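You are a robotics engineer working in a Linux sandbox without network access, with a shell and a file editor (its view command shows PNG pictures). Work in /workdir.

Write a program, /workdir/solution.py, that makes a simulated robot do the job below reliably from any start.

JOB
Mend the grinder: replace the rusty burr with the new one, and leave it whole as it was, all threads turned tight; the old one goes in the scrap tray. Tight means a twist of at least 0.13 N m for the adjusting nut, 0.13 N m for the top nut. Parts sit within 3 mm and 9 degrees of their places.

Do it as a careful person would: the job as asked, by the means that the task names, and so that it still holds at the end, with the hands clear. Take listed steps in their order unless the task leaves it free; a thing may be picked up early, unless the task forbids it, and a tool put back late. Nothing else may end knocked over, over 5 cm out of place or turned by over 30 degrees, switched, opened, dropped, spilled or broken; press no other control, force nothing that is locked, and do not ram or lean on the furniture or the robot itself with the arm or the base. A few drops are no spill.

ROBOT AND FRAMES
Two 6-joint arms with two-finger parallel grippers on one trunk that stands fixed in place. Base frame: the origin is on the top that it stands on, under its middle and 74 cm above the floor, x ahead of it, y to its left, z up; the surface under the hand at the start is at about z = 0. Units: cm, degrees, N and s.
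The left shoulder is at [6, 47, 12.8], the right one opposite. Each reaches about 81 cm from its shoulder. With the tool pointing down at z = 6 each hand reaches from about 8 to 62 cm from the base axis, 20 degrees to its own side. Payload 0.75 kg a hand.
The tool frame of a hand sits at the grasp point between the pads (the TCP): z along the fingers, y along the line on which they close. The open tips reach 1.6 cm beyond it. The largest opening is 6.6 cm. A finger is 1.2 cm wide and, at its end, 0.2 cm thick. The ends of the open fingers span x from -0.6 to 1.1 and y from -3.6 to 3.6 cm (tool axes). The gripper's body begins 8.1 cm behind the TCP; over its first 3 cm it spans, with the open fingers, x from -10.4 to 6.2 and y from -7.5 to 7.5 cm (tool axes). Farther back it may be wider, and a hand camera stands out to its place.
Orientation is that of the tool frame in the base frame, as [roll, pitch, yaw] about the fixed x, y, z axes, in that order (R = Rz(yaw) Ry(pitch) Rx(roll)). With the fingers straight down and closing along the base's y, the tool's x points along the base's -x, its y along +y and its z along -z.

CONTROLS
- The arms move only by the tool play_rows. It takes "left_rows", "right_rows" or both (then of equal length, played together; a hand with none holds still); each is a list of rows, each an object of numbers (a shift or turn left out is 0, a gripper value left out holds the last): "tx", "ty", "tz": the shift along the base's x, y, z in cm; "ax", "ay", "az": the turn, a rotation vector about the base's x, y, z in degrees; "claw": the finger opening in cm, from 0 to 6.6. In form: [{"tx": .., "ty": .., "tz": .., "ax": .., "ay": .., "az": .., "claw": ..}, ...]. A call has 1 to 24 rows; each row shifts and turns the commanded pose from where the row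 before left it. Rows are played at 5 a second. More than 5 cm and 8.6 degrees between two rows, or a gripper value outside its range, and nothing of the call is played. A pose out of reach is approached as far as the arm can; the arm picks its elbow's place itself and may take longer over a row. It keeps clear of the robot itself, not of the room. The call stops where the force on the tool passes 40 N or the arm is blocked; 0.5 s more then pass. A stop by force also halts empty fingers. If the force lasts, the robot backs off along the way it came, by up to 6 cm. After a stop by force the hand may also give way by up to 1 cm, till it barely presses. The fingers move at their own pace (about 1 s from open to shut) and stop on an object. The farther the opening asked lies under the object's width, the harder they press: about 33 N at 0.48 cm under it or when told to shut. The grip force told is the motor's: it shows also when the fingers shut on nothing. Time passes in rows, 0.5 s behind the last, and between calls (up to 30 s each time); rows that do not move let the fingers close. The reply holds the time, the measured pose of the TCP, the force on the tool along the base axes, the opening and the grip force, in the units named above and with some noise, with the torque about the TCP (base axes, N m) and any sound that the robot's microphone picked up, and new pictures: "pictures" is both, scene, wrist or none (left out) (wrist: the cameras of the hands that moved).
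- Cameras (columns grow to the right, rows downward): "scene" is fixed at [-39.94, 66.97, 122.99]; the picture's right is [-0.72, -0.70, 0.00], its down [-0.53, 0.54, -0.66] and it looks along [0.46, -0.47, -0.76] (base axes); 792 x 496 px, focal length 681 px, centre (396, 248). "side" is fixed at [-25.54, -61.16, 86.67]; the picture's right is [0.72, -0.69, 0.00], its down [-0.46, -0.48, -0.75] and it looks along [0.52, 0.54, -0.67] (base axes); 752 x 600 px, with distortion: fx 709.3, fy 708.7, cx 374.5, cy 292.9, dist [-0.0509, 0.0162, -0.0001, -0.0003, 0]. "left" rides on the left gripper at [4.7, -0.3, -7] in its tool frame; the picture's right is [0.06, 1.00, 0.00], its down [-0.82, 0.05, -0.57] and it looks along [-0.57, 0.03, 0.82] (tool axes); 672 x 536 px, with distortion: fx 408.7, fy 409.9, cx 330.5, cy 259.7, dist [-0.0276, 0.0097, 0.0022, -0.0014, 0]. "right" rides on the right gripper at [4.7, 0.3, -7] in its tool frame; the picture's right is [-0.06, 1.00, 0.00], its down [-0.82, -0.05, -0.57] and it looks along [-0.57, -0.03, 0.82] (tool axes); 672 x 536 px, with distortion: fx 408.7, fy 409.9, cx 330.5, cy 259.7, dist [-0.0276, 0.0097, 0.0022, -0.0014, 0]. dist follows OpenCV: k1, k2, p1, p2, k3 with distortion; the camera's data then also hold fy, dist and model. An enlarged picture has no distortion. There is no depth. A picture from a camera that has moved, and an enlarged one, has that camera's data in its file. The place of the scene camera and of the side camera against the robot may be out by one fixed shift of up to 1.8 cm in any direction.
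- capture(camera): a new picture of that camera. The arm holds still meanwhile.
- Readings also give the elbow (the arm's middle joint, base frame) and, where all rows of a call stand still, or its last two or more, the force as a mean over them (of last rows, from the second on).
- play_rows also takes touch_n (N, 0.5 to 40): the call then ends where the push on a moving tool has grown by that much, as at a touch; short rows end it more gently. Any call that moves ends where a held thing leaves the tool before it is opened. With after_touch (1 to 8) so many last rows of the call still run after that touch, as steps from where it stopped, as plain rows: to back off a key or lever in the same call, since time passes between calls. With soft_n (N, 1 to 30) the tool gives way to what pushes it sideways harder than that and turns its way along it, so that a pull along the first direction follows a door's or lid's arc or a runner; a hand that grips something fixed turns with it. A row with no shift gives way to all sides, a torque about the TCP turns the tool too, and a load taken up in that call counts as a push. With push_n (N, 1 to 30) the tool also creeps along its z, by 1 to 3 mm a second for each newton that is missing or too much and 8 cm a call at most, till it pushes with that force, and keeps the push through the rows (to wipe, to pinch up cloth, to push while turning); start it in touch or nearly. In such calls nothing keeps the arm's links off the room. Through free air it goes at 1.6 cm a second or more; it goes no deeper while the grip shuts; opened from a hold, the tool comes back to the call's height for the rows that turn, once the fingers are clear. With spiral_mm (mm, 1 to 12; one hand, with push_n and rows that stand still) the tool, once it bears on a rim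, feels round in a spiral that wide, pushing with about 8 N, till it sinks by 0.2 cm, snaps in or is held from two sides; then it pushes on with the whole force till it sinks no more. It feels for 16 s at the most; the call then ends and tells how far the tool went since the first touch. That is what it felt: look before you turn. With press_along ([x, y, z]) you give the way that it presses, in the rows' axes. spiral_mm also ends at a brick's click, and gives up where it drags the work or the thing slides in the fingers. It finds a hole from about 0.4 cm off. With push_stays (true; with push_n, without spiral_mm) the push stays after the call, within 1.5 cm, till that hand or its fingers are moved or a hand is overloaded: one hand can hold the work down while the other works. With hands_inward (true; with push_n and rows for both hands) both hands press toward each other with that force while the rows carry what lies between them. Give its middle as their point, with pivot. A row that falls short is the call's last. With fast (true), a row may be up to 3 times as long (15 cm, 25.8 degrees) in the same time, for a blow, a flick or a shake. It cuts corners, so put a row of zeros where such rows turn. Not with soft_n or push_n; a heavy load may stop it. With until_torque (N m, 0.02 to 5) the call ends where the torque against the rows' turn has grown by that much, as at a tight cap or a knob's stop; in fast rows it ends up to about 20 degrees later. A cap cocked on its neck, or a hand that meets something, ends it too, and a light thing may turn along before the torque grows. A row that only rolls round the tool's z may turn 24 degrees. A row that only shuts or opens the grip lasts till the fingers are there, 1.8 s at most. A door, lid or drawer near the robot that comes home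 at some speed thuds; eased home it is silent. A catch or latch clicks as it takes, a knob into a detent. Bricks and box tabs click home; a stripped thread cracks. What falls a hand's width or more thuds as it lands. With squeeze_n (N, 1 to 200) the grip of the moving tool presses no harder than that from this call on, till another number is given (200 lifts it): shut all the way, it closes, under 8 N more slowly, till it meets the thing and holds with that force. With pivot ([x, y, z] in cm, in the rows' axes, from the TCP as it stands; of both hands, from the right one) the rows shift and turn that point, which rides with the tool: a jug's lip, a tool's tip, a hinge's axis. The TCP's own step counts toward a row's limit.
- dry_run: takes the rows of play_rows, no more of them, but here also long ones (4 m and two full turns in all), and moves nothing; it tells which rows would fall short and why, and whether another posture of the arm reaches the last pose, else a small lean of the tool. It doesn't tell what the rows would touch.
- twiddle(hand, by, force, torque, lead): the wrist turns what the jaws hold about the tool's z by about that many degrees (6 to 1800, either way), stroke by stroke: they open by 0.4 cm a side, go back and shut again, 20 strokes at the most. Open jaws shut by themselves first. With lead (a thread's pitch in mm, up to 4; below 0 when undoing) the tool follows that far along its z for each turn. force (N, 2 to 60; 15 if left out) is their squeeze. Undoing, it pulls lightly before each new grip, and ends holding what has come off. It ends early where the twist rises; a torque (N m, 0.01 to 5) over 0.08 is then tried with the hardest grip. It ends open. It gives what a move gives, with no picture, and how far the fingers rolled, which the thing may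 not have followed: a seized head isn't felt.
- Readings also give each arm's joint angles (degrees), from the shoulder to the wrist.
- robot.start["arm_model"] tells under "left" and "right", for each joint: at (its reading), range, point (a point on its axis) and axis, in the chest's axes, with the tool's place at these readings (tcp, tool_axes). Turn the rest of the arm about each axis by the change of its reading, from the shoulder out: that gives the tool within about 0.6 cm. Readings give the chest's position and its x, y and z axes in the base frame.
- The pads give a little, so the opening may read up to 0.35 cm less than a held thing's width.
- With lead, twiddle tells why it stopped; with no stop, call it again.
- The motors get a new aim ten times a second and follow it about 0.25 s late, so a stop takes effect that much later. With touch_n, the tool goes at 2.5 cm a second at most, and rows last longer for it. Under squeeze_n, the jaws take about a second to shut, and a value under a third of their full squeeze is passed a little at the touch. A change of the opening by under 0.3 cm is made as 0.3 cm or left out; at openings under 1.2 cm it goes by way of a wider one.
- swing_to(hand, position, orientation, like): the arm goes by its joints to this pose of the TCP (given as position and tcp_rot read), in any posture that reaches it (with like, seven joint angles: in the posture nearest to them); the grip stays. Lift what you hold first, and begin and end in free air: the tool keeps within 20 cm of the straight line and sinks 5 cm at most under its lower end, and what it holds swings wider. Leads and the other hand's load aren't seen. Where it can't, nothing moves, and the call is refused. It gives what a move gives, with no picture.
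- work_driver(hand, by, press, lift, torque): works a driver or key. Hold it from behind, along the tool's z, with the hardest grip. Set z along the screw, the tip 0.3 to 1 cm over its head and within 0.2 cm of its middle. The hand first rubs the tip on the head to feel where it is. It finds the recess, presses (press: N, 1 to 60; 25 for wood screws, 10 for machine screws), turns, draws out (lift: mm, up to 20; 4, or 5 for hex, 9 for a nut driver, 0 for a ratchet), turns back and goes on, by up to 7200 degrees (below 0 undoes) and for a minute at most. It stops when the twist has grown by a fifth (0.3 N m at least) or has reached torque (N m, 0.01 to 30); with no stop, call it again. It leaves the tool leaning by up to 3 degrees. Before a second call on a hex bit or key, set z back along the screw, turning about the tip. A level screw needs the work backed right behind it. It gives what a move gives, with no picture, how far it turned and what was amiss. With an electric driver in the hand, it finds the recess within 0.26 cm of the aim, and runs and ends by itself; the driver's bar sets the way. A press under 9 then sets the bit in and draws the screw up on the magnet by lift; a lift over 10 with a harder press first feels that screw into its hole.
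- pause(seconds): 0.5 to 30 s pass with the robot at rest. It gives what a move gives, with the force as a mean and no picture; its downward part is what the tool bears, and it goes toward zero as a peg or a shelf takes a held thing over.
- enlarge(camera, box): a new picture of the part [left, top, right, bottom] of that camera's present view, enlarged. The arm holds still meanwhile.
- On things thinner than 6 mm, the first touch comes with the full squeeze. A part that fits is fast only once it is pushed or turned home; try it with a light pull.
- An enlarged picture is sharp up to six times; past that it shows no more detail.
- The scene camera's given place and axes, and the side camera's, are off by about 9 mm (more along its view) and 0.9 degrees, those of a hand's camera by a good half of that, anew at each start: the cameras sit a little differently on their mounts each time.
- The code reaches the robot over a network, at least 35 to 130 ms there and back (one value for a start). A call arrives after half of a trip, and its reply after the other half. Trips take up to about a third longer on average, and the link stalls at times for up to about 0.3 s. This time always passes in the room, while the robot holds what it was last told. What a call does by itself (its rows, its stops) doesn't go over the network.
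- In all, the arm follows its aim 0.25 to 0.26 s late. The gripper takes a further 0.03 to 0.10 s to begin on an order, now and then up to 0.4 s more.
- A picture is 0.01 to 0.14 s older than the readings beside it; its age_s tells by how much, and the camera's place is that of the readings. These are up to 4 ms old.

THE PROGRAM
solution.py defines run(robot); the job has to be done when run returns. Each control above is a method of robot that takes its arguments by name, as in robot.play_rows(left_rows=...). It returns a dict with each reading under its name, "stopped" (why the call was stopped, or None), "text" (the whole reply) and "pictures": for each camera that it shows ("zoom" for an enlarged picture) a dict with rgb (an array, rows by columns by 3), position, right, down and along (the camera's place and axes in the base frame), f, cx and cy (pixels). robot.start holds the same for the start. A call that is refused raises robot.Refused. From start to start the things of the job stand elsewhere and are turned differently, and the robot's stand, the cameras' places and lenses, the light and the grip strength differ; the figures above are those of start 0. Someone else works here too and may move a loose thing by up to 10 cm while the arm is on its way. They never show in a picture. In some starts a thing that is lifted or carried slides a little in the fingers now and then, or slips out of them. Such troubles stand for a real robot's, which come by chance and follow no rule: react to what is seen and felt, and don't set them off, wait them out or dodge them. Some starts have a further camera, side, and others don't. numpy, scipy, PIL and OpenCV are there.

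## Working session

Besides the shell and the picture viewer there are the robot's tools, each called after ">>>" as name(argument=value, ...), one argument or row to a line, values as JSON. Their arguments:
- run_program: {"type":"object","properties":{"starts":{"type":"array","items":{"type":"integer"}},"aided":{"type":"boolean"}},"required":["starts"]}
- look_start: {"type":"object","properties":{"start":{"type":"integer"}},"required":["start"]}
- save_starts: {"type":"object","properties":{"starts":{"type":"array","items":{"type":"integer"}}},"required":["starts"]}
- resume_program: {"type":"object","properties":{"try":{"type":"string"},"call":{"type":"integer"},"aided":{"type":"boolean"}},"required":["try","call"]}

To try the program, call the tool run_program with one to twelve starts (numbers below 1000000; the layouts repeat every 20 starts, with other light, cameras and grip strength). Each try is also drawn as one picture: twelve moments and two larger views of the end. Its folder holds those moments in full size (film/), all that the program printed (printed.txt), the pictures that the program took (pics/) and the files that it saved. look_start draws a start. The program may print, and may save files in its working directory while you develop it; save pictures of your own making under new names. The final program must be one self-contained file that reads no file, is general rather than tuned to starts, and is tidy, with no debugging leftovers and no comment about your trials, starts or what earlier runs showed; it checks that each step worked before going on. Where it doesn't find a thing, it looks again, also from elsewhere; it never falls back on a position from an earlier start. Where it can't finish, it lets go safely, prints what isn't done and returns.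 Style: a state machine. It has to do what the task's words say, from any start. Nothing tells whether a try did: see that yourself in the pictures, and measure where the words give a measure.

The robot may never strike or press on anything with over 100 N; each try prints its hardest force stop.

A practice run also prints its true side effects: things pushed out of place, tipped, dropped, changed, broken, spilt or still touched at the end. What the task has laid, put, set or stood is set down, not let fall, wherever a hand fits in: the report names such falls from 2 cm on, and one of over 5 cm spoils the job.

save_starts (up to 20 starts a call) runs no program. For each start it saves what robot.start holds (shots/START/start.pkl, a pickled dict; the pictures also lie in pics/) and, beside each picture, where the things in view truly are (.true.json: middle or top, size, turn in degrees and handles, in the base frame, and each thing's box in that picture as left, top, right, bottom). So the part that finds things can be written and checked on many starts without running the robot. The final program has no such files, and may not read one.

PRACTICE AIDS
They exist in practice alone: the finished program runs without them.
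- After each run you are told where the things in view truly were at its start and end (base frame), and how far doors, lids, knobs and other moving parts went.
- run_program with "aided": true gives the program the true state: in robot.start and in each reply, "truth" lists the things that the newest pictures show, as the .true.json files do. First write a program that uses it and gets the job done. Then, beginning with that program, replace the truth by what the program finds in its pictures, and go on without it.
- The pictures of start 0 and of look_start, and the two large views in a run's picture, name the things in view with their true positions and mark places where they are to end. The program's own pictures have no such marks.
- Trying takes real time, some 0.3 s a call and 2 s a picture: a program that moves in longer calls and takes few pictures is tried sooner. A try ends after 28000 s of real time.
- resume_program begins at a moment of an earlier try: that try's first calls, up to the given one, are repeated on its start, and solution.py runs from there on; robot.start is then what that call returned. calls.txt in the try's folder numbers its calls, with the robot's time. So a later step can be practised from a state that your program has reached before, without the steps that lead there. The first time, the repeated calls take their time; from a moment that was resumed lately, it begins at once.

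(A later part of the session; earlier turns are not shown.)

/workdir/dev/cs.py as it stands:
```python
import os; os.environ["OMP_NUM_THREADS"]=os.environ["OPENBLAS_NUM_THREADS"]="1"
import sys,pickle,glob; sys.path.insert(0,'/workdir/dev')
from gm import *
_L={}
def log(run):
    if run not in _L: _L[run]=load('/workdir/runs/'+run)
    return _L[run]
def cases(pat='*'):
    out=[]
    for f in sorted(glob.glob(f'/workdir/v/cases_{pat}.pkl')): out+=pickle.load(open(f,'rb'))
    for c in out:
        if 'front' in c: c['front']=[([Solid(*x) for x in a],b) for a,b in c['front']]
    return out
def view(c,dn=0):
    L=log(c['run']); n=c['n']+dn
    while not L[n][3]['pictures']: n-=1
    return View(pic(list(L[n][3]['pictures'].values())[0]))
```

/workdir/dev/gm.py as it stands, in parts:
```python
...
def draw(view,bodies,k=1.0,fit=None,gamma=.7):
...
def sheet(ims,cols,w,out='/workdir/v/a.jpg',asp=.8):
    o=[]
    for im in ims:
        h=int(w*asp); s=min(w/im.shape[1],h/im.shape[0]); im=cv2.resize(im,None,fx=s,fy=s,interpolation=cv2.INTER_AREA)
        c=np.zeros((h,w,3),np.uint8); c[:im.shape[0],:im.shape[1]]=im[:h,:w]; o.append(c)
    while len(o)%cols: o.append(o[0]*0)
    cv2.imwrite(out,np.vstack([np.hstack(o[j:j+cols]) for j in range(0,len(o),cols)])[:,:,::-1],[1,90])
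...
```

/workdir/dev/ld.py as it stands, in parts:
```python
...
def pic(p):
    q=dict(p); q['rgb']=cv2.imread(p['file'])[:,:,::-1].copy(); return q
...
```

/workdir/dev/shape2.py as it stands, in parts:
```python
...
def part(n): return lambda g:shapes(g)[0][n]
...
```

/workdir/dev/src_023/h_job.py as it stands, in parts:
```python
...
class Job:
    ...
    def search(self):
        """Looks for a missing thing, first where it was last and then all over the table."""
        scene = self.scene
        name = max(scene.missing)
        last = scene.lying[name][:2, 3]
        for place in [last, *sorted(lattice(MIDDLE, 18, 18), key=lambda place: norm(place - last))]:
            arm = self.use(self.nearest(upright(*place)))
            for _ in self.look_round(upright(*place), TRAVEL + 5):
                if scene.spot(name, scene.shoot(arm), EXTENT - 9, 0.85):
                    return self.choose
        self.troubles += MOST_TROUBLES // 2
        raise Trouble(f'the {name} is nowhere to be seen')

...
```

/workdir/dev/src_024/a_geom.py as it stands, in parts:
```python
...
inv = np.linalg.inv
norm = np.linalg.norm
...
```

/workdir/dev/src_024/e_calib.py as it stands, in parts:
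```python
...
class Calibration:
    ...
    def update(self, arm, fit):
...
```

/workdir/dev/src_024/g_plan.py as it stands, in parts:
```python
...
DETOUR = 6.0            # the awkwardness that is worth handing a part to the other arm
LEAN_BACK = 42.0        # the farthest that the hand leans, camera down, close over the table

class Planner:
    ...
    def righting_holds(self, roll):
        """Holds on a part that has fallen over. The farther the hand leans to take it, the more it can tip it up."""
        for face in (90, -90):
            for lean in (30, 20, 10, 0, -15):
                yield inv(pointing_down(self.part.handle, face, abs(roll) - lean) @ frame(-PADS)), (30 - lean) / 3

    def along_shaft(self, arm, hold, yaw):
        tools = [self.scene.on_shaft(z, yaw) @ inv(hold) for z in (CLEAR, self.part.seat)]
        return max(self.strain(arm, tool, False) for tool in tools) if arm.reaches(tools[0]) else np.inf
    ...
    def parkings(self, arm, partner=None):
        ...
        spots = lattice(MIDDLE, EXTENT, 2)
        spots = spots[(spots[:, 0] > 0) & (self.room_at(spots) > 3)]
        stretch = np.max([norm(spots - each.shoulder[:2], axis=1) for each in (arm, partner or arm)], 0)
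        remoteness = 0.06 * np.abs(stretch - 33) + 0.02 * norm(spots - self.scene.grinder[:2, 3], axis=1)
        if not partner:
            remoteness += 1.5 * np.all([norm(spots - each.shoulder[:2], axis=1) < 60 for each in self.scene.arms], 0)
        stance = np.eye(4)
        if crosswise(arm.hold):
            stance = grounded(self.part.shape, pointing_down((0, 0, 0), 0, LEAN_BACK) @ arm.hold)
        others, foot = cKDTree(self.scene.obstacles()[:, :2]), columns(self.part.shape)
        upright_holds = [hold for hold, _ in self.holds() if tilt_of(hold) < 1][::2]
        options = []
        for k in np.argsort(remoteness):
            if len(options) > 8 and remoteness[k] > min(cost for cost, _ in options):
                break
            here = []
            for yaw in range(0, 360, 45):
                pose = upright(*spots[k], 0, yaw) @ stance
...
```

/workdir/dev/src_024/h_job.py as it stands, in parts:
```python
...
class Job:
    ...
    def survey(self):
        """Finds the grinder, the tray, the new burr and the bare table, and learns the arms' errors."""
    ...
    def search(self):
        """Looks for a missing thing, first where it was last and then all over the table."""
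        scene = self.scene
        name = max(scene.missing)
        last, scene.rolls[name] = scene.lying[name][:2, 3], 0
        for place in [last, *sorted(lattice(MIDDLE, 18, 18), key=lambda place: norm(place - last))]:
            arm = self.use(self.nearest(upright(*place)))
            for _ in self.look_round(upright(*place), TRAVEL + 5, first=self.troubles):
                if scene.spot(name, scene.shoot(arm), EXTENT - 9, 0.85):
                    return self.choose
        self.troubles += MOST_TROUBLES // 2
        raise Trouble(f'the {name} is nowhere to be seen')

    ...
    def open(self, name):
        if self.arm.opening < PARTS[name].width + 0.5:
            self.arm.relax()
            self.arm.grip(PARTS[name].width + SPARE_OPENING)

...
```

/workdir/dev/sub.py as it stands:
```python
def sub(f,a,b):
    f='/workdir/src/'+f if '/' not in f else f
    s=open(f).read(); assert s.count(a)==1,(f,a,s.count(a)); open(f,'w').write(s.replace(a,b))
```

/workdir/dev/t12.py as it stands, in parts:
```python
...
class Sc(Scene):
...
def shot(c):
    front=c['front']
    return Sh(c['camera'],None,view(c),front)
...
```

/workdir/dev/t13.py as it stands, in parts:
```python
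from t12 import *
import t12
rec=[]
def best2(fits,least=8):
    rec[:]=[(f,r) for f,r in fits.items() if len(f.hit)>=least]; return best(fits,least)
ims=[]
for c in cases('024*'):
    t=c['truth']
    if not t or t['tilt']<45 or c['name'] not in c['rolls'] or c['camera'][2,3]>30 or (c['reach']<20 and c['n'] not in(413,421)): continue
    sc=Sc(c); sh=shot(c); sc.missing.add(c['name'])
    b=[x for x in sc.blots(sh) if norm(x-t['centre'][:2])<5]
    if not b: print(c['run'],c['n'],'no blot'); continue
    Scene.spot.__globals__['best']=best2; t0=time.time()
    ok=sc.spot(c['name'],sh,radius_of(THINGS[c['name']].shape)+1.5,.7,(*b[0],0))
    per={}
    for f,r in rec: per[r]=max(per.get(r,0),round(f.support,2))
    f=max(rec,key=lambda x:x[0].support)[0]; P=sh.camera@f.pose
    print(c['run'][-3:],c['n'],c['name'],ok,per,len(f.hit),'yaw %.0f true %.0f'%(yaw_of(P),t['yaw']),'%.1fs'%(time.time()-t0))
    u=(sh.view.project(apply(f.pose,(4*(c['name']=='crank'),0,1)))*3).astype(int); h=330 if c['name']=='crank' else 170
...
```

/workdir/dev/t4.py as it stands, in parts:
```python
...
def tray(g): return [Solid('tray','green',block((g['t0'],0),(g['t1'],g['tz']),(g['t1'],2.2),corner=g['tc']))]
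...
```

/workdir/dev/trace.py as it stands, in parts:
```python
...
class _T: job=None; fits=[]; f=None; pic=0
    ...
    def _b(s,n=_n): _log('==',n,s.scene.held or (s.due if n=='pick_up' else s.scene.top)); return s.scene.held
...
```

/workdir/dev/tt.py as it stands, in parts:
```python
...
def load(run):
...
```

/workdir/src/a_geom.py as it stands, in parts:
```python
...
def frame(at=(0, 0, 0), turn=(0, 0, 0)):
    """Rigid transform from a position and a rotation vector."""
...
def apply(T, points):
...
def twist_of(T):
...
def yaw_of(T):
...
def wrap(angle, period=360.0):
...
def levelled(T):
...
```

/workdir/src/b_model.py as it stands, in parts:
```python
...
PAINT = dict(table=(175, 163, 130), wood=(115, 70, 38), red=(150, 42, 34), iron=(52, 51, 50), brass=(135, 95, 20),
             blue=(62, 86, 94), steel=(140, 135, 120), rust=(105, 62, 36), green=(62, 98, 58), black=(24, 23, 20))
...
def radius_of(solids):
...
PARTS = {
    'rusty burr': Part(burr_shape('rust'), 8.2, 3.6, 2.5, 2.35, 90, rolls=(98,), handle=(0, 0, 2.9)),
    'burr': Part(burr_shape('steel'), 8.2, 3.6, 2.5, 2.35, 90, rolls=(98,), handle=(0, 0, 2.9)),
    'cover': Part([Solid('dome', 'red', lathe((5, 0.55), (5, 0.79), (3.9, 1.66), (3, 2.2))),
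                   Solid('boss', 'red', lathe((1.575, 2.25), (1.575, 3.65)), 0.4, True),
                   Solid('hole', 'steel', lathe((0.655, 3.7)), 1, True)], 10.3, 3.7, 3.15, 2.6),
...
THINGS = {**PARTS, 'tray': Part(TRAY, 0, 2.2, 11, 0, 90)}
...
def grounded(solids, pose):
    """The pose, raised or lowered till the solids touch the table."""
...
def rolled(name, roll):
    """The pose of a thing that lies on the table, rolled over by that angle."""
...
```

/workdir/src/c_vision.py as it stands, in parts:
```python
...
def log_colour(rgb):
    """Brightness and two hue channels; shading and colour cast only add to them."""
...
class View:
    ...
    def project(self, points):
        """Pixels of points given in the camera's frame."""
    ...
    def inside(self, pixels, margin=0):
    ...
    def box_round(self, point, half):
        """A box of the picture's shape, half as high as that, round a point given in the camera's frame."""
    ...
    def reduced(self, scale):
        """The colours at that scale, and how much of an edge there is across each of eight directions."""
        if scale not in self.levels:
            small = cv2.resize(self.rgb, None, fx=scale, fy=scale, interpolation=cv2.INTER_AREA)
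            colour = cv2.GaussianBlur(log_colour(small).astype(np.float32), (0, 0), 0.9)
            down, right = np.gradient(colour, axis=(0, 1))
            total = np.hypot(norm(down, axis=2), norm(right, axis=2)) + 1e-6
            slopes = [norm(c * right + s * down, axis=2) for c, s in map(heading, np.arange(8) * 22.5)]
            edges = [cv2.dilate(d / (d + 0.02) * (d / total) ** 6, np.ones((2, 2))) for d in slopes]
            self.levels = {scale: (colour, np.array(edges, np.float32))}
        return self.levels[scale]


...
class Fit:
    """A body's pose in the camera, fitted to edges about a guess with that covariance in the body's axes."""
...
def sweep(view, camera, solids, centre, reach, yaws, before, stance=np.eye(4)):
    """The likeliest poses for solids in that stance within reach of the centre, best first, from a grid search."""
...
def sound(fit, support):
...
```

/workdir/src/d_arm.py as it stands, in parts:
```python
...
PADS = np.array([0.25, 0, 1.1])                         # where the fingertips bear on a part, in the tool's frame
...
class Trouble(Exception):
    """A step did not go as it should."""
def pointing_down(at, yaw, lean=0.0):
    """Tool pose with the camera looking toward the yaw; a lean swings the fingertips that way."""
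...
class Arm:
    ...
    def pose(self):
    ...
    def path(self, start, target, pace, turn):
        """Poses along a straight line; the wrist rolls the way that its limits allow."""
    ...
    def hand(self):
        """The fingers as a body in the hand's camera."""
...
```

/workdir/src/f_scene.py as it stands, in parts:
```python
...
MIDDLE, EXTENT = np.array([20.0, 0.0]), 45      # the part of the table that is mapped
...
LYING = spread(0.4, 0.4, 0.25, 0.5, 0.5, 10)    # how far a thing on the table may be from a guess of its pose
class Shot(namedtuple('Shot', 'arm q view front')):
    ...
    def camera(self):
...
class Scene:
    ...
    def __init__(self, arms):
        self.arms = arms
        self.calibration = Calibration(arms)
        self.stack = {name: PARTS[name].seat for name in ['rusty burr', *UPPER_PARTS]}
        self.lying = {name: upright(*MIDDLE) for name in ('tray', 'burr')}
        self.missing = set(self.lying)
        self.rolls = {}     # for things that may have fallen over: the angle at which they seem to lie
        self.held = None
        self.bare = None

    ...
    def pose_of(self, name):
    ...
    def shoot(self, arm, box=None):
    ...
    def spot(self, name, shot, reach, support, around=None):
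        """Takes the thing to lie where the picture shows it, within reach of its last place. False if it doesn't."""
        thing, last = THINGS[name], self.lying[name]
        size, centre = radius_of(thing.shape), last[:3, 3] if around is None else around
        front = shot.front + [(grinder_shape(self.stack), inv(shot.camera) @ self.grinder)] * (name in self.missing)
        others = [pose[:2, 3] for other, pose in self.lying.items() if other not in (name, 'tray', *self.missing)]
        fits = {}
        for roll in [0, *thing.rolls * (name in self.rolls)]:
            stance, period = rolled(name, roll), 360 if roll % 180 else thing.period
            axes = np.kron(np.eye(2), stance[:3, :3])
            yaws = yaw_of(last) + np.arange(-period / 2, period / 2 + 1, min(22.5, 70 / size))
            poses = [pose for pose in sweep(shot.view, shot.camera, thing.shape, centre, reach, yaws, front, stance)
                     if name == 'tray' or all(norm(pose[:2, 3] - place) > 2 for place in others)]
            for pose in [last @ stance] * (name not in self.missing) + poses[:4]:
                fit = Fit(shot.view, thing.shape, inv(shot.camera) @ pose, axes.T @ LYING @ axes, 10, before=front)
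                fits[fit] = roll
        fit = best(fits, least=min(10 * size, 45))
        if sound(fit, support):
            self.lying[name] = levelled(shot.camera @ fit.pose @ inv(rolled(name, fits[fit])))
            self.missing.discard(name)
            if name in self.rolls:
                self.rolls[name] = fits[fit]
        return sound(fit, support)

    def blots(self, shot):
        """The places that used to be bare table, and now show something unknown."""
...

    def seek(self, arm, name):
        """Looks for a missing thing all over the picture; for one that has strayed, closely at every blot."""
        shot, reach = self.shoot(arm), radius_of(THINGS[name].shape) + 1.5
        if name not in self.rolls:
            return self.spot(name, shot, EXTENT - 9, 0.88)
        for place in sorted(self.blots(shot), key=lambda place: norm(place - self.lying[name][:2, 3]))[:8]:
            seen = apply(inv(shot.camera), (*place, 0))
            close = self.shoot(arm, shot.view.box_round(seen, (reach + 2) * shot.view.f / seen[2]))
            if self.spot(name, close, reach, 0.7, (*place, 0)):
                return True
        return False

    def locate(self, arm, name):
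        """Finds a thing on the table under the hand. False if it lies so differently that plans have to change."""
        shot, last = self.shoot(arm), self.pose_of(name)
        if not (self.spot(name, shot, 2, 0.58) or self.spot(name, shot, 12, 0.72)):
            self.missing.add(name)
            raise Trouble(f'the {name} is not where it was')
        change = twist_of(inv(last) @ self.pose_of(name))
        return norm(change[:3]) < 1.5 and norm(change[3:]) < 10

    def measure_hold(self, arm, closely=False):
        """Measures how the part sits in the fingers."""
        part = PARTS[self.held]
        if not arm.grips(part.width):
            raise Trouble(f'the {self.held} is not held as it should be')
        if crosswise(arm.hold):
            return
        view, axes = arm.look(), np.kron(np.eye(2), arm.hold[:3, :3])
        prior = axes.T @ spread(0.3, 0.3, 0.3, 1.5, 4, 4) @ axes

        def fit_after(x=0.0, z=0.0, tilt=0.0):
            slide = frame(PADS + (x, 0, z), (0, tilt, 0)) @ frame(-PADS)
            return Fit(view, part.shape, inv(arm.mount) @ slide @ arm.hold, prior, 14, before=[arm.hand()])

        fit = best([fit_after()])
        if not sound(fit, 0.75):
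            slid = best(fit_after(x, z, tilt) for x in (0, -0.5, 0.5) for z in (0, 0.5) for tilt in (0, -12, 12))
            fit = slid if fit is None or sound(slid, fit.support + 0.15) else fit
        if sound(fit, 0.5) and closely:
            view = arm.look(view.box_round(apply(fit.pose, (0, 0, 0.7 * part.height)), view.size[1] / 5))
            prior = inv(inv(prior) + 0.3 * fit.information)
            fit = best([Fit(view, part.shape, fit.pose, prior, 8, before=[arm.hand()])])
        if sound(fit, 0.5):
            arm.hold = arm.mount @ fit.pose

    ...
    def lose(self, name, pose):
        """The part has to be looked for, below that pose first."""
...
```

View /workdir/v/a.jpg

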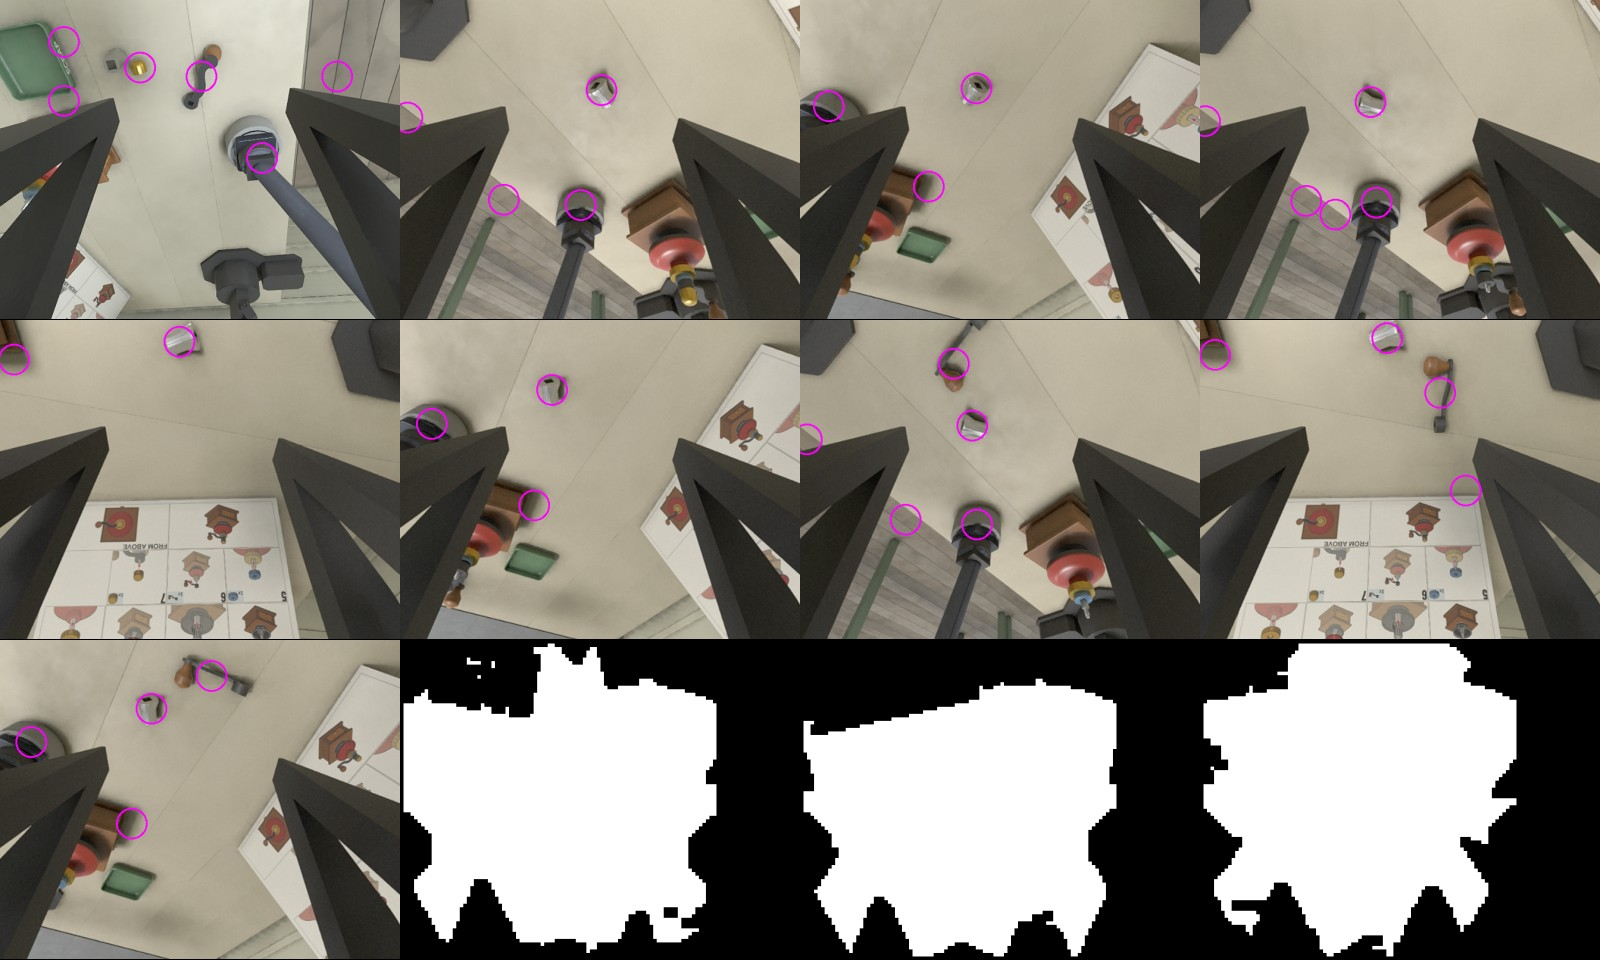

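```bash
cd /workdir/dev && sed -i "s/t\['tilt'\]<45/t.get('tilt',0)<45/; s/Scene.spot.__globals__\['best'\]=best2; //" t13.py && sed -i "s/^ims=\[\]/_b=best\ndef best3(fits,least=8):\n    rec[:]=[(f,r) for f,r in fits.items() if len(f.hit)>=least]; return _b(fits,least)\nt12.best=best3\nims=[]/" t13.py && python t13.py
```

```text
101 163 burr True {0: 0.39, 98: 0.77} 55 yaw -121 true -120 1.7s
101 168 burr False {0: 0.35, 98: 0.6} 84 yaw -123 true -120 3.0s
101 173 burr False {0: 0.31, 98: 0.45} 73 yaw -130 true -120 2.6s
101 294 top nut True {0: 0.71, 90: 0.79, 180: 0.47} 34 yaw 51 true 56 0.7s
101 299 top nut True {0: 0.58, 90: 0.83, 180: 0.38} 36 yaw 57 true 56 0.9s
101 304 top nut True {0: 0.42, 90: 0.97, 180: 0.45} 32 yaw 56 true 56 0.9s
101 354 crank True {0: 0.36, 86: 0.36, -86: 0.9} 106 yaw 96 true 96 7.4s
101 359 crank False {0: 0.32, 86: 0.27, -86: 0.66} 119 yaw 96 true 96 13.5s
101 364 crank True {0: 0.29, 86: 0.36, -86: 0.96} 123 yaw 96 true 96 14.3s
104 132 burr False {0: 0.41, 98: 0.51} 75 yaw 161 true -175 1.7s
104 137 burr False {0: 0.38, 98: 0.55} 68 yaw 140 true -175 2.7s
104 142 burr False {0: 0.36, 98: 0.36} 61 yaw 5 true -175 2.5s
108 413 top nut True {0: 0.6, 90: 0.98, 180: 0.43} 47 yaw -175 true 4 2.3s
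108 421 top nut False {0: 0.09, 90: 0.28, 180: 0.04} 87 yaw -175 true 4 7.6s
108 745 crank False {0: 0.35, 86: 0.36, -86: 0.22} 105 yaw -105 true -122 7.9s
108 750 crank False {0: 0.37, 86: 0.24, -86: 0.32} 84 yaw 107 true -122 15.4s
024_start108 755 no blot
113 79 burr True {0: 0.41, 98: 0.92} 53 yaw -1 true 168 1.7s
113 84 burr False {0: 0.27, 98: 0.44} 67 yaw 168 true 168 2.9s
024_start113 89 no blot
024_start113 211 no blot
024_start113 216 no blot
024_start113 221 no blot
113 277 crank True {0: 0.38, 86: 0.37, -86: 0.8} 105 yaw -169 true -170 7.8s
113 282 crank True {0: 0.31, 86: 0.3, -86: 0.76} 121 yaw -169 true -170 14.3s
024_start113 287 no blot
```

View /workdir/v/a.jpg

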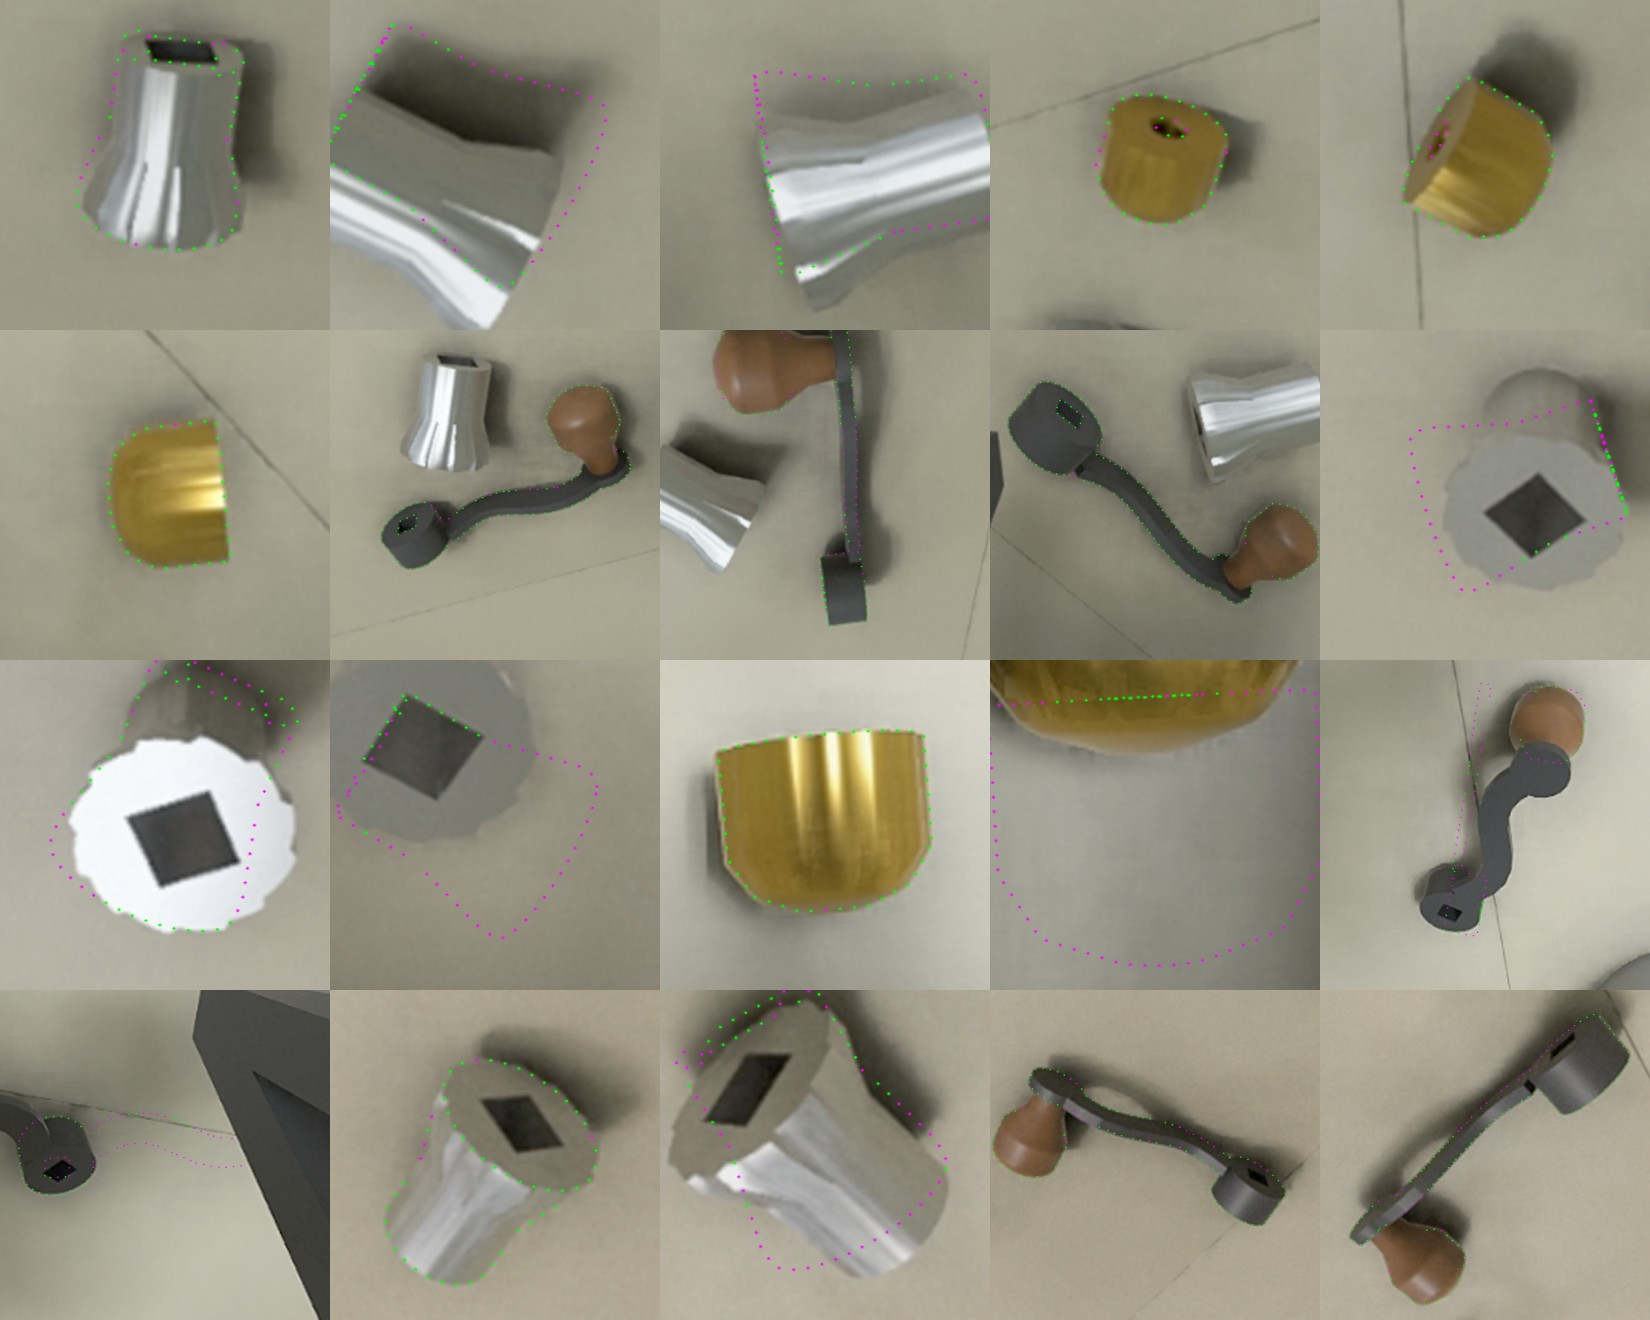

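```bash
cd /workdir/dev && cat > t14.py <<'P'
from t12 import *
import t12,gm
C=[c for c in cases('024*') if c['truth'] and c['name']=='burr' and 60<c['truth'].get('tilt',0)<120 and c['name'] in c['rolls'] and c['reach']>20]
base=gm.likeness
def run(label,like,n=12):
    out=[]
    for c in C:
        sc=Sc(c); sh=shot(c); sc.missing.add('burr'); t=c['truth']
        col=log_colour(sh.view.rgb[::4,::4]).reshape(-1,3); med=np.median(col[base(col,'black')<.35],0)
        gm.likeness=lambda colour,paint: like(colour,paint,med)
        if not sh.view.inside(sh.view.project(apply(inv(sh.camera),(*t['centre'][:2],0))),20): continue
        st=rolled('burr',98); ax=np.kron(np.eye(2),st[:3,:3]); sp=PARTS['burr'].shape
        P=sweep(sh.view,sh.camera,sp,np.r_[t['centre'][:2],0],3.5,np.arange(0,360,22.5),sh.front,st)[:n]
        F=[Fit(sh.view,sp,inv(sh.camera)@p,ax.T@LYING@ax,10,before=sh.front) for p in P]
        k=int(np.argmax([f.support*(len(f.hit)>16) for f in F]))
        out.append('%d:%.2f/%d(%d)'%(k,F[k].support,len(F[k].hit),wrap(yaw_of(sh.camera@F[k].pose)-t['yaw'],180)))
    print(label,*out); gm.likeness=base
T=log_colour(PAINT['table'])
def hue(colour,paint,med):
    if paint!='steel': return base(colour,paint)
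    d=(colour-med)[...,1:]; ref=np.array([-.5,-.87])
    return np.clip((d@ref)/.08,0,1)
run('base',lambda c,p,m:base(c,p))
run('wb  ',lambda c,p,m:base(c-m+T,p))
run('hue ',hue)
run('none',lambda c,p,m:base(c,p)*(p!='steel'))
P
python t14.py
```

```text
base 1:0.63/49(-15) 0:0.67/40(3) 0:0.69/42(2) 2:0.78/55(-2) 1:0.61/82(-2) 1:0.43/71(-10) 0:0.92/37(10) 0:0.58/41(14) 0:0.69/33(14) 0:0.92/53(10) 0:0.89/70(10) 3:0.42/68(-78)
wb   0:0.66/39(3) 0:0.71/40(2) 0:0.76/40(3) 0:0.64/54(6) 1:0.57/92(0) 0:0.43/71(-10) 0:0.92/37(10) 0:0.58/41(14) 0:0.81/33(9) 0:0.92/53(10) 0:0.89/70(10) 4:0.42/68(-78)
hue  4:0.66/39(3) 0:0.65/40(4) 0:0.76/40(3) 1:0.64/54(6) 1:0.76/90(0) 4:0.43/71(-10) 1:0.92/37(10) 4:0.74/40(10) 1:0.69/33(14) 1:0.92/53(10) 0:0.89/70(10) 7:0.45/68(-78)
none 4:0.63/49(-15) 3:0.69/40(3) 0:0.69/42(2) 2:0.78/55(-2) 1:0.61/82(-2) 7:0.43/71(-10) 3:0.92/37(10) 3:0.58/41(14) 5:0.81/33(9) 2:0.92/53(10) 5:0.89/70(10) 0:0.45/69(-78)
```

```bash
cd /workdir && python - <<'P'
import sys; sys.path.insert(0,'dev')
from sub import sub
sub('c_vision.py','''        """The colours at that scale, and how much of an edge there is across each of eight directions."""''',
'''        """At that scale: the colours, less the cast that the table shows, and the edges across eight directions."""''')
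sub('c_vision.py','''            self.levels = {scale: (colour, np.array(edges, np.float32))}''',
'''            casts = np.r_[(colour - log_colour(PAINT['table'])).reshape(-1, 3), np.zeros((1, 3))]
            cast = np.median(casts[norm(casts * (0.5, 1, 1), axis=1) < 0.3], 0)
            self.levels = {scale: (colour - cast, np.array(edges, np.float32))}''')
sub('f_scene.py',"if self.spot(name, close, reach, 0.7, (*place, 0)):","if self.spot(name, close, reach, 0.62, (*place, 0)):")
P
cat > dev/t15.py <<'P'
from t12 import *
import t12,collections
rec=[];_b=best
def best3(fits,least=8):
    f=_b(fits,least); rec[:]=[f]; return f
t12.best=best3
S=collections.defaultdict(list)
for c in cases(sys.argv[1]):
    if c['kind']!='spot': continue
    name=c['name']; wide=c['reach']>20
    if wide and not c['ok']: continue
    c.update(lying={name:c['last']},missing={name} if wide else set(),rolls={},bare=None)
    sc=Sc(c); ok=sc.spot(name,shot(c),c['reach'],.88 if wide else .58 if c['reach']<5 else .72)
    d=norm((sc.lying[name]-c['pose'])[:2,3]); sup=rec[0].support if rec[0] else 0
    S[name,wide].append(sup)
    if ok!=c['ok'] or d>.15: print(c['run'],c['n'],name,c['reach'],'was',c['ok'],'now',ok,'%.2f d%.2f'%(sup,d),flush=True)
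for k,v in sorted(S.items()): print(k,len(v),np.round(np.percentile(v,[0,10,50]),2))
P
cd dev; (timeout 560 python t15.py '023_start[0147]' > ../v/h1.txt 2>&1 &) ; timeout 560 python t15.py '023_start1[34]' > ../v/h2.txt 2>&1; sleep 200; cat ../v/h1.txt ../v/h2.txt
```

```text
023_start0 34 tray 36 was True now False 0.26 d14.00
023_start0 34 burr 36 was True now True 0.90 d21.68
023_start0 1050 top nut 2 was False now True 0.72 d0.05
023_start0 1332 tray 2 was True now True 0.90 d0.19
023_start1 34 tray 36 was True now False 0.83 d24.39
023_start1 34 burr 36 was True now False 0.83 d14.49
023_start4 34 tray 36 was True now False 0.74 d15.86
023_start4 34 burr 36 was True now False 0.42 d11.90
023_start7 35 tray 36 was True now False 0.21 d22.21
023_start7 35 burr 36 was True now True 0.94 d3.60
023_start7 170 top nut 2 was False now True 0.73 d0.05
023_start7 170 top nut 12 was False now True 0.73 d0.05
('adjusting nut', False) 12 [0.7  0.74 0.78]
('burr', False) 8 [0.87 0.9  0.92]
('burr', True) 4 [0.42 0.54 0.86]
('collar', False) 12 [0.94 0.98 0.99]
('cover', False) 12 [0.94 0.94 0.97]
('crank', False) 16 [0.21 0.83 0.9 ]
('rusty burr', False) 20 [0.95 0.96 0.99]
('top nut', False) 19 [0.2  0.6  0.77]
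('top nut', True) 3 [0.94 0.95 0.95]
('tray', False) 8 [0.77 0.77 0.87]
('tray', True) 4 [0.21 0.22 0.5 ]
023_start13 35 tray 36 was True now False 0.67 d27.78
023_start13 35 burr 36 was True now False 0.58 d23.62
023_start13 1234 tray 2 was True now True 0.77 d0.31
023_start14 35 tray 36 was True now False 0.65 d5.25
023_start14 35 burr 36 was True now False 0.43 d11.55
023_start14 1061 crank 2 was False now True 0.94 d0.17
023_start14 1061 crank 12 was False now True 0.94 d0.17
('adjusting nut', False) 8 [0.67 0.74 0.79]
('adjusting nut', True) 1 [0.95 0.95 0.95]
('burr', False) 4 [0.92 0.92 0.93]
('burr', True) 2 [0.43 0.44 0.5 ]
('collar', False) 6 [0.98 0.98 0.99]
('cover', False) 6 [0.94 0.95 0.96]
('crank', False) 8 [0.82 0.84 0.9 ]
('crank', True) 1 [0.93 0.93 0.93]
('rusty burr', False) 4 [0.97 0.98 1.  ]
('top nut', False) 6 [0.7  0.73 0.81]
('tray', False) 4 [0.77 0.82 0.94]
('tray', True) 2 [0.65 0.65 0.66]
```

```bash
cd /workdir && python - <<'P'
import sys; sys.path.insert(0,'dev')
from sub import sub
sub('f_scene.py','''"""Takes the thing to lie where the picture shows it, within reach of its last place. False if it doesn't."""''',
'''"""Takes the thing to lie where the picture shows it, within reach of its last place or another.

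        Gives the support for that, or 0 if there is less than asked."""''')
sub('f_scene.py','''        if sound(fit, support):
            self.lying[name] = levelled(shot.camera @ fit.pose @ inv(rolled(name, fits[fit])))
            self.missing.discard(name)
            if name in self.rolls:
                self.rolls[name] = fits[fit]
        return sound(fit, support)
''','''        if not sound(fit, support):
            return 0
        self.lying[name] = levelled(shot.camera @ fit.pose @ inv(rolled(name, fits[fit])))
        self.missing.discard(name)
        if name in self.rolls:
            self.rolls[name] = fits[fit]
        return fit.support
''')
s=open('src/f_scene.py').read()
a=s.index('    def seek(self'); b=s.index('    def measure_hold(self')
s=s[:a]+'''    def seek(self, arm, name):
        """Looks for a missing thing all over the picture; for one that has strayed, closely at the blots and the tray."""
        shot, reach, support = self.shoot(arm), max(radius_of(THINGS[name].shape) + 1.5, 4), 0.62
        if name not in self.rolls:
            return self.spot(name, shot, EXTENT - 9, 0.88)
        places = [*self.blots(shot), self.lying['tray'][:2, 3]]
        for place in sorted(places, key=lambda place: norm(place - self.lying[name][:2, 3]))[:8]:
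            seen = apply(inv(shot.camera), (*place, 0))
            if support < 0.85 and shot.view.inside(shot.view.project(seen)):
                close = self.shoot(arm, shot.view.box_round(seen, (reach + 2) * shot.view.f / seen[2]))
                support = max(support, self.spot(name, close, reach, support, (*place, 0)))
        return name not in self.missing

    def locate(self, arm, name):
        """Finds a thing on the table under the hand. False if it lies so differently that plans have to change."""
        shot, last = self.shoot(arm), self.pose_of(name)
        if not (self.spot(name, shot, 2, 0.42 if self.rolls.get(name) else 0.58) or self.spot(name, shot, 12, 0.72)):
            self.lose(name, last)
            raise Trouble(f'the {name} is not where it was')
        change = twist_of(inv(last) @ self.pose_of(name))
        return norm(change[:3]) < 1.5 and norm(change[3:]) < 15

'''+s[b:]
open('src/f_scene.py','w').write(s)
sub('f_scene.py','''        self.missing.add(name)

    def let_go''','''        self.missing.add(name)
        self.rolls[name] = 0

    def let_go''')
sub('f_scene.py',"# for things that may have fallen over: the angle at which they seem to lie","# for things that have strayed, and so may have fallen over: the angle at which they lie")
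sub('g_plan.py',"LEAN_BACK = 42.0        # the farthest that the hand leans, camera down, close over the table",
"LEANS = (42, -30)       # the farthest that the hand leans close over the table: camera down, and camera up")
sub('g_plan.py','''        for face in (90, -90):
            for lean in (30, 20, 10, 0, -15):
                yield inv(pointing_down(self.part.handle, face, abs(roll) - lean) @ frame(-PADS)), (30 - lean) / 3
''','''        for face in (90, -90):
            for taking, leaving in (LEANS, LEANS[::-1]):
                for share in (1, 0.7, 0.35, 0, -0.4):
                    lean = np.copysign(roll, leaving) + share * taking
                    yield inv(pointing_down(self.part.handle, face, lean) @ frame(-PADS)), abs(lean - leaving) / 3
''')
sub('g_plan.py','''            stance = grounded(self.part.shape, pointing_down((0, 0, 0), 0, LEAN_BACK) @ arm.hold)
''','''            tipped = [pointing_down((0, 0, 0), 0, lean) @ arm.hold for lean in LEANS]
            stance = grounded(self.part.shape, max(tipped, key=lambda pose: pose[2, 2]))
''')
sub('h_job.py',"        last, scene.rolls[name] = scene.lying[name][:2, 3], 0\n","        last = scene.lying[name][:2, 3]\n")
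sub('h_job.py',"if scene.spot(name, scene.shoot(arm), EXTENT - 9, 0.85):","if scene.seek(arm, name):")
P
cat > dev/t16.py <<'P'
# replay the survey of recorded runs with the current src
import sys,glob; sys.path.insert(0,'/workdir/dev')
from rp import *
src='\n'.join(open(f).read() for f in sorted(glob.glob('/workdir/src/*.py'))); ns={}; exec(src,ns)
for run in sys.argv[1:]:
    L=load('/workdir/runs/'+run)
    def full(r): return {**r,'pictures':{c:pic(p) for c,p in r['pictures'].items() if 'file' in p}}
    class R:
        class Refused(Exception): pass
        n=0; start=full(L[0][3])
        def __getattr__(s,name):
            def f(**k):
                s.n+=1; assert L[s.n][1]==name,(s.n,name,L[s.n][1]); return full(L[s.n][3])
            return f
    job=ns['Job'](R())
    try: job.survey()
    except AssertionError as e: print(run,'diverged',e); continue
    T={t['name']:t for t in L[0][3]['truth']}; sc=job.scene
    print(run,sc.missing,[round(float(np.linalg.norm(sc.lying[a][:2,3]-np.array(T[b].get('centre',T[b].get('top')))[:2])),1) for a,b in(('tray','boxmill scrap'),('burr','burr')) if b in T],sc.bare.sum(),flush=True)
P
(timeout 570 python dev/t16.py 023_start{0,1,4,7} 022_start{2,3} 024_start101 > v/h1.txt 2>&1 &) ; timeout 570 python dev/t16.py 023_start{8,9,13,14} 022_start10 024_start{108,107} > v/h2.txt 2>&1; sleep 20; cat v/h1.txt v/h2.txt
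```

```text
023_start0 set() [0.3, 0.8] 4853
023_start1 set() [0.6, 0.4] 5358
023_start4 set() [0.3, 0.3] 5366
023_start7 set() [1.0, 0.6] 5184
022_start2 set() [0.2, 0.2] 5483
022_start3 set() [0.5, 0.5] 5483
024_start101 set() [0.4, 0.4] 5448
023_start8 set() [1.5, 1.1] 5492
023_start9 {'tray'} [20.6, 0.5] 4857
023_start13 set() [22.1, 0.4] 5104
023_start14 set() [0.1, 0.3] 5161
022_start10 set() [0.5, 0.1] 5710
024_start108 set() [1.4, 1.2] 5751
024_start107 set() [1.1, 0.8] 4850
```

```bash
cd /workdir && grep -E "spot (tray|burr) r36" runs/023_start9/log.txt runs/023_start13/log.txt | sed -E 's/ +/ /g' | cut -c1-170; cat > dev/t17.py <<'P'
import sys,glob; sys.path.insert(0,'/workdir/dev')
exec(open('/workdir/dev/t16.py').read().split('for run in sys.argv')[0])
from gm import draw,sheet
ims=[]; b=ns['best']; last=[]
def best(f,least=8): r=b(f,least); last[:]=[r]; return r
ns['best']=best; sp=ns['Scene'].spot
def spot(s,name,shot,*a):
    r=sp(s,name,shot,*a); f=last[0]
    if name=='tray': print(name,r,f and (round(f.support,2),len(f.hit))); ims.append(draw(shot.view,None,1,f))
    return r
ns['Scene'].spot=spot
exec('for run in sys.argv'+open('/workdir/dev/t16.py').read().split('for run in sys.argv')[1])
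sheet(ims[:16],4,400)
P
python dev/t17.py 023_start13 023_start9
```

```text
runs/023_start9/log.txt: 35 53 spot tray r36 False [20. 0. 0.] y0 t0.0 d[0. 0. 0. 0.] T[[25.0, -20.0] z0 y-90.0 tNone] 0.47/45
runs/023_start9/log.txt: 35 53 spot tray r36 False [20. 0. 0.] y0 t0.0 d[0. 0. 0. 0.] T[[25.0, -20.0] z0 y-90.0 tNone] 0.21/48
runs/023_start9/log.txt: 35 53 spot tray r36 False [20. 0. 0.] y0 t0.0 d[0. 0. 0. 0.] T[[25.0, -20.0] z0 y-90.0 tNone] 0.62/48
runs/023_start9/log.txt: 35 53 spot tray r36 False [20. 0. 0.] y0 t0.0 d[0. 0. 0. 0.] T[[25.0, -20.0] z0 y-90.0 tNone] 0.75/55
runs/023_start9/log.txt: 35 53 spot tray r36 False [20. 0. 0.] y0 t0.0 d[0. 0. 0. 0.] T[[25.0, -20.0] z0 y-90.0 tNone] 0.39/51
runs/023_start9/log.txt: 35 53 spot tray r36 False [20. 0. 0.] y0 t0.0 d[0. 0. 0. 0.] T[[25.0, -20.0] z0 y-90.0 tNone] 0.41/71
runs/023_start9/log.txt: 35 53 spot tray r36 False [20. 0. 0.] y0 t0.0 d[0. 0. 0. 0.] T[[25.0, -20.0] z0 y-90.0 tNone] 0.32/66
runs/023_start9/log.txt: 35 53 spot tray r36 False [20. 0. 0.] y0 t0.0 d[0. 0. 0. 0.] T[[25.0, -20.0] z0 y-90.0 tNone] 0.81/53
runs/023_start9/log.txt: 35 53 spot tray r36 False [20. 0. 0.] y0 t0.0 d[0. 0. 0. 0.] T[[25.0, -20.0] z0 y-90.0 tNone] -
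runs/023_start9/log.txt: 35 53 spot tray r36 False [20. 0. 0.] y0 t0.0 d[0. 0. 0. 0.] T[[25.0, -20.0] z0 y-90.0 tNone] 0.34/53
runs/023_start9/log.txt: 35 53 spot tray r36 False [20. 0. 0.] y0 t0.0 d[0. 0. 0. 0.] T[[25.0, -20.0] z0 y-90.0 tNone] 0.80/86
runs/023_start9/log.txt: 35 53 spot tray r36 False [20. 0. 0.] y0 t0.0 d[0. 0. 0. 0.] T[[25.0, -20.0] z0 y-90.0 tNone] 0.69/86
runs/023_start9/log.txt: 35 53 spot burr r36 False [20. 0. 0.] y0 t0.0 d[0. 0. 0. 0.] T[[30.0, -8.0] z0.0 y172.0 t0] 0.44/41
runs/023_start9/log.txt: 35 53 spot burr r36 False [20. 0. 0.] y0 t0.0 d[0. 0. 0. 0.] T[[30.0, -8.0] z0.0 y172.0 t0] 0.65/23
runs/023_start9/log.txt: 35 53 spot burr r36 False [20. 0. 0.] y0 t0.0 d[0. 0. 0. 0.] T[[30.0, -8.0] z0.0 y172.0 t0] 0.53/44
runs/023_start9/log.txt: 35 53 spot burr r36 True [30.47 -7.82 0.01] y-21 t0.0 d[ 10.47 -7.82 0.01 -21.4 ] T[[30.0, -8.0] z0.0 y172.0 t0] 0.95/21
runs/023_start9/log.txt: 39 88 spot tray r36 False [20. 0. 0.] y0 t0.0 d[0. 0. 0. 0.] T[[25.0, -20.0] z0 y-90.0 tNone] 0.82/61
runs/023_start9/log.txt: 42 98 spot tray r36 False [20. 0. 0.] y0 t0.0 d[0. 0. 0. 0.] T[[25.0, -20.0] z0 y-90.0 tNone] 0.65/63
runs/023_start9/log.txt: 45 107 spot tray r36 False [20. 0. 0.] y0 t0.0 d[0. 0. 0. 0.] T[[25.0, -20.0] z0 y-90.0 tNone] 0.67/67
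runs/023_start9/log.txt: 49 118 spot tray r36 False [20. 0. 0.] y0 t0.0 d[0. 0. 0. 0.] T[[25.0, -20.0] z0 y-90.0 tNone] 0.82/61
runs/023_start9/log.txt: 52 129 spot tray r36 True [ 25.68 -20.21 -0.22] y-0 t0.0 d[ 5.68 -20.21 -0.22 -0.16] T[[25.0, -20.0] z0 y-90.0 tNone] 0.88/56
runs/023_start13/log.txt: 35 55 spot tray r36 False [20. 0. 0.] y0 t0.0 d[0. 0. 0. 0.] T[[29.1, -27.0] z0 y-88.0 tNone] 0.80/64
runs/023_start13/log.txt: 35 55 spot tray r36 False [20. 0. 0.] y0 t0.0 d[0. 0. 0. 0.] T[[29.1, -27.0] z0 y-88.0 tNone] 0.87/46
runs/023_start13/log.txt: 35 55 spot tray r36 True [ 29.1 -26.25 0.02] y2 t0.0 d[ 9.1 -26.25 0.02 2.35] T[[29.1, -27.0] z0 y-88.0 tNone] 0.90/49
runs/023_start13/log.txt: 35 55 spot burr r36 False [20. 0. 0.] y0 t0.0 d[0. 0. 0. 0.] T[[39.1, -13.9] z0.0 y168.0 t0] 0.42/43
runs/023_start13/log.txt: 35 55 spot burr r36 False [20. 0. 0.] y0 t0.0 d[0. 0. 0. 0.] T[[39.1, -13.9] z0.0 y168.0 t0] 0.47/67
runs/023_start13/log.txt: 35 55 spot burr r36 True [ 39.31 -13.6 -0.02] y-19 t0.0 d[ 19.31 -13.6 -0.02 -18.57] T[[39.1, -13.9] z0.0 y168.0 t0] 0.98/28
tray 0 (0.8, 64)
tray 0.9107142857142857 (0.91, 56)
023_start13 set() [22.1, 0.4] 5104
tray 0 (0.47, 45)
tray 0 (0.33, 48)
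tray 0 (0.54, 48)
tray 0 (0.75, 55)
tray 0 (0.36, 50)
tray 0 (0.41, 71)
tray 0 (0.35, 60)
tray 0 (0.83, 53)
tray 0 (0.51, 45)
tray 0 (0.33, 52)
tray 0 (0.8, 86)
tray 0 (0.69, 86)
023_start9 {'tray'} [20.6, 0.5] 4857
```

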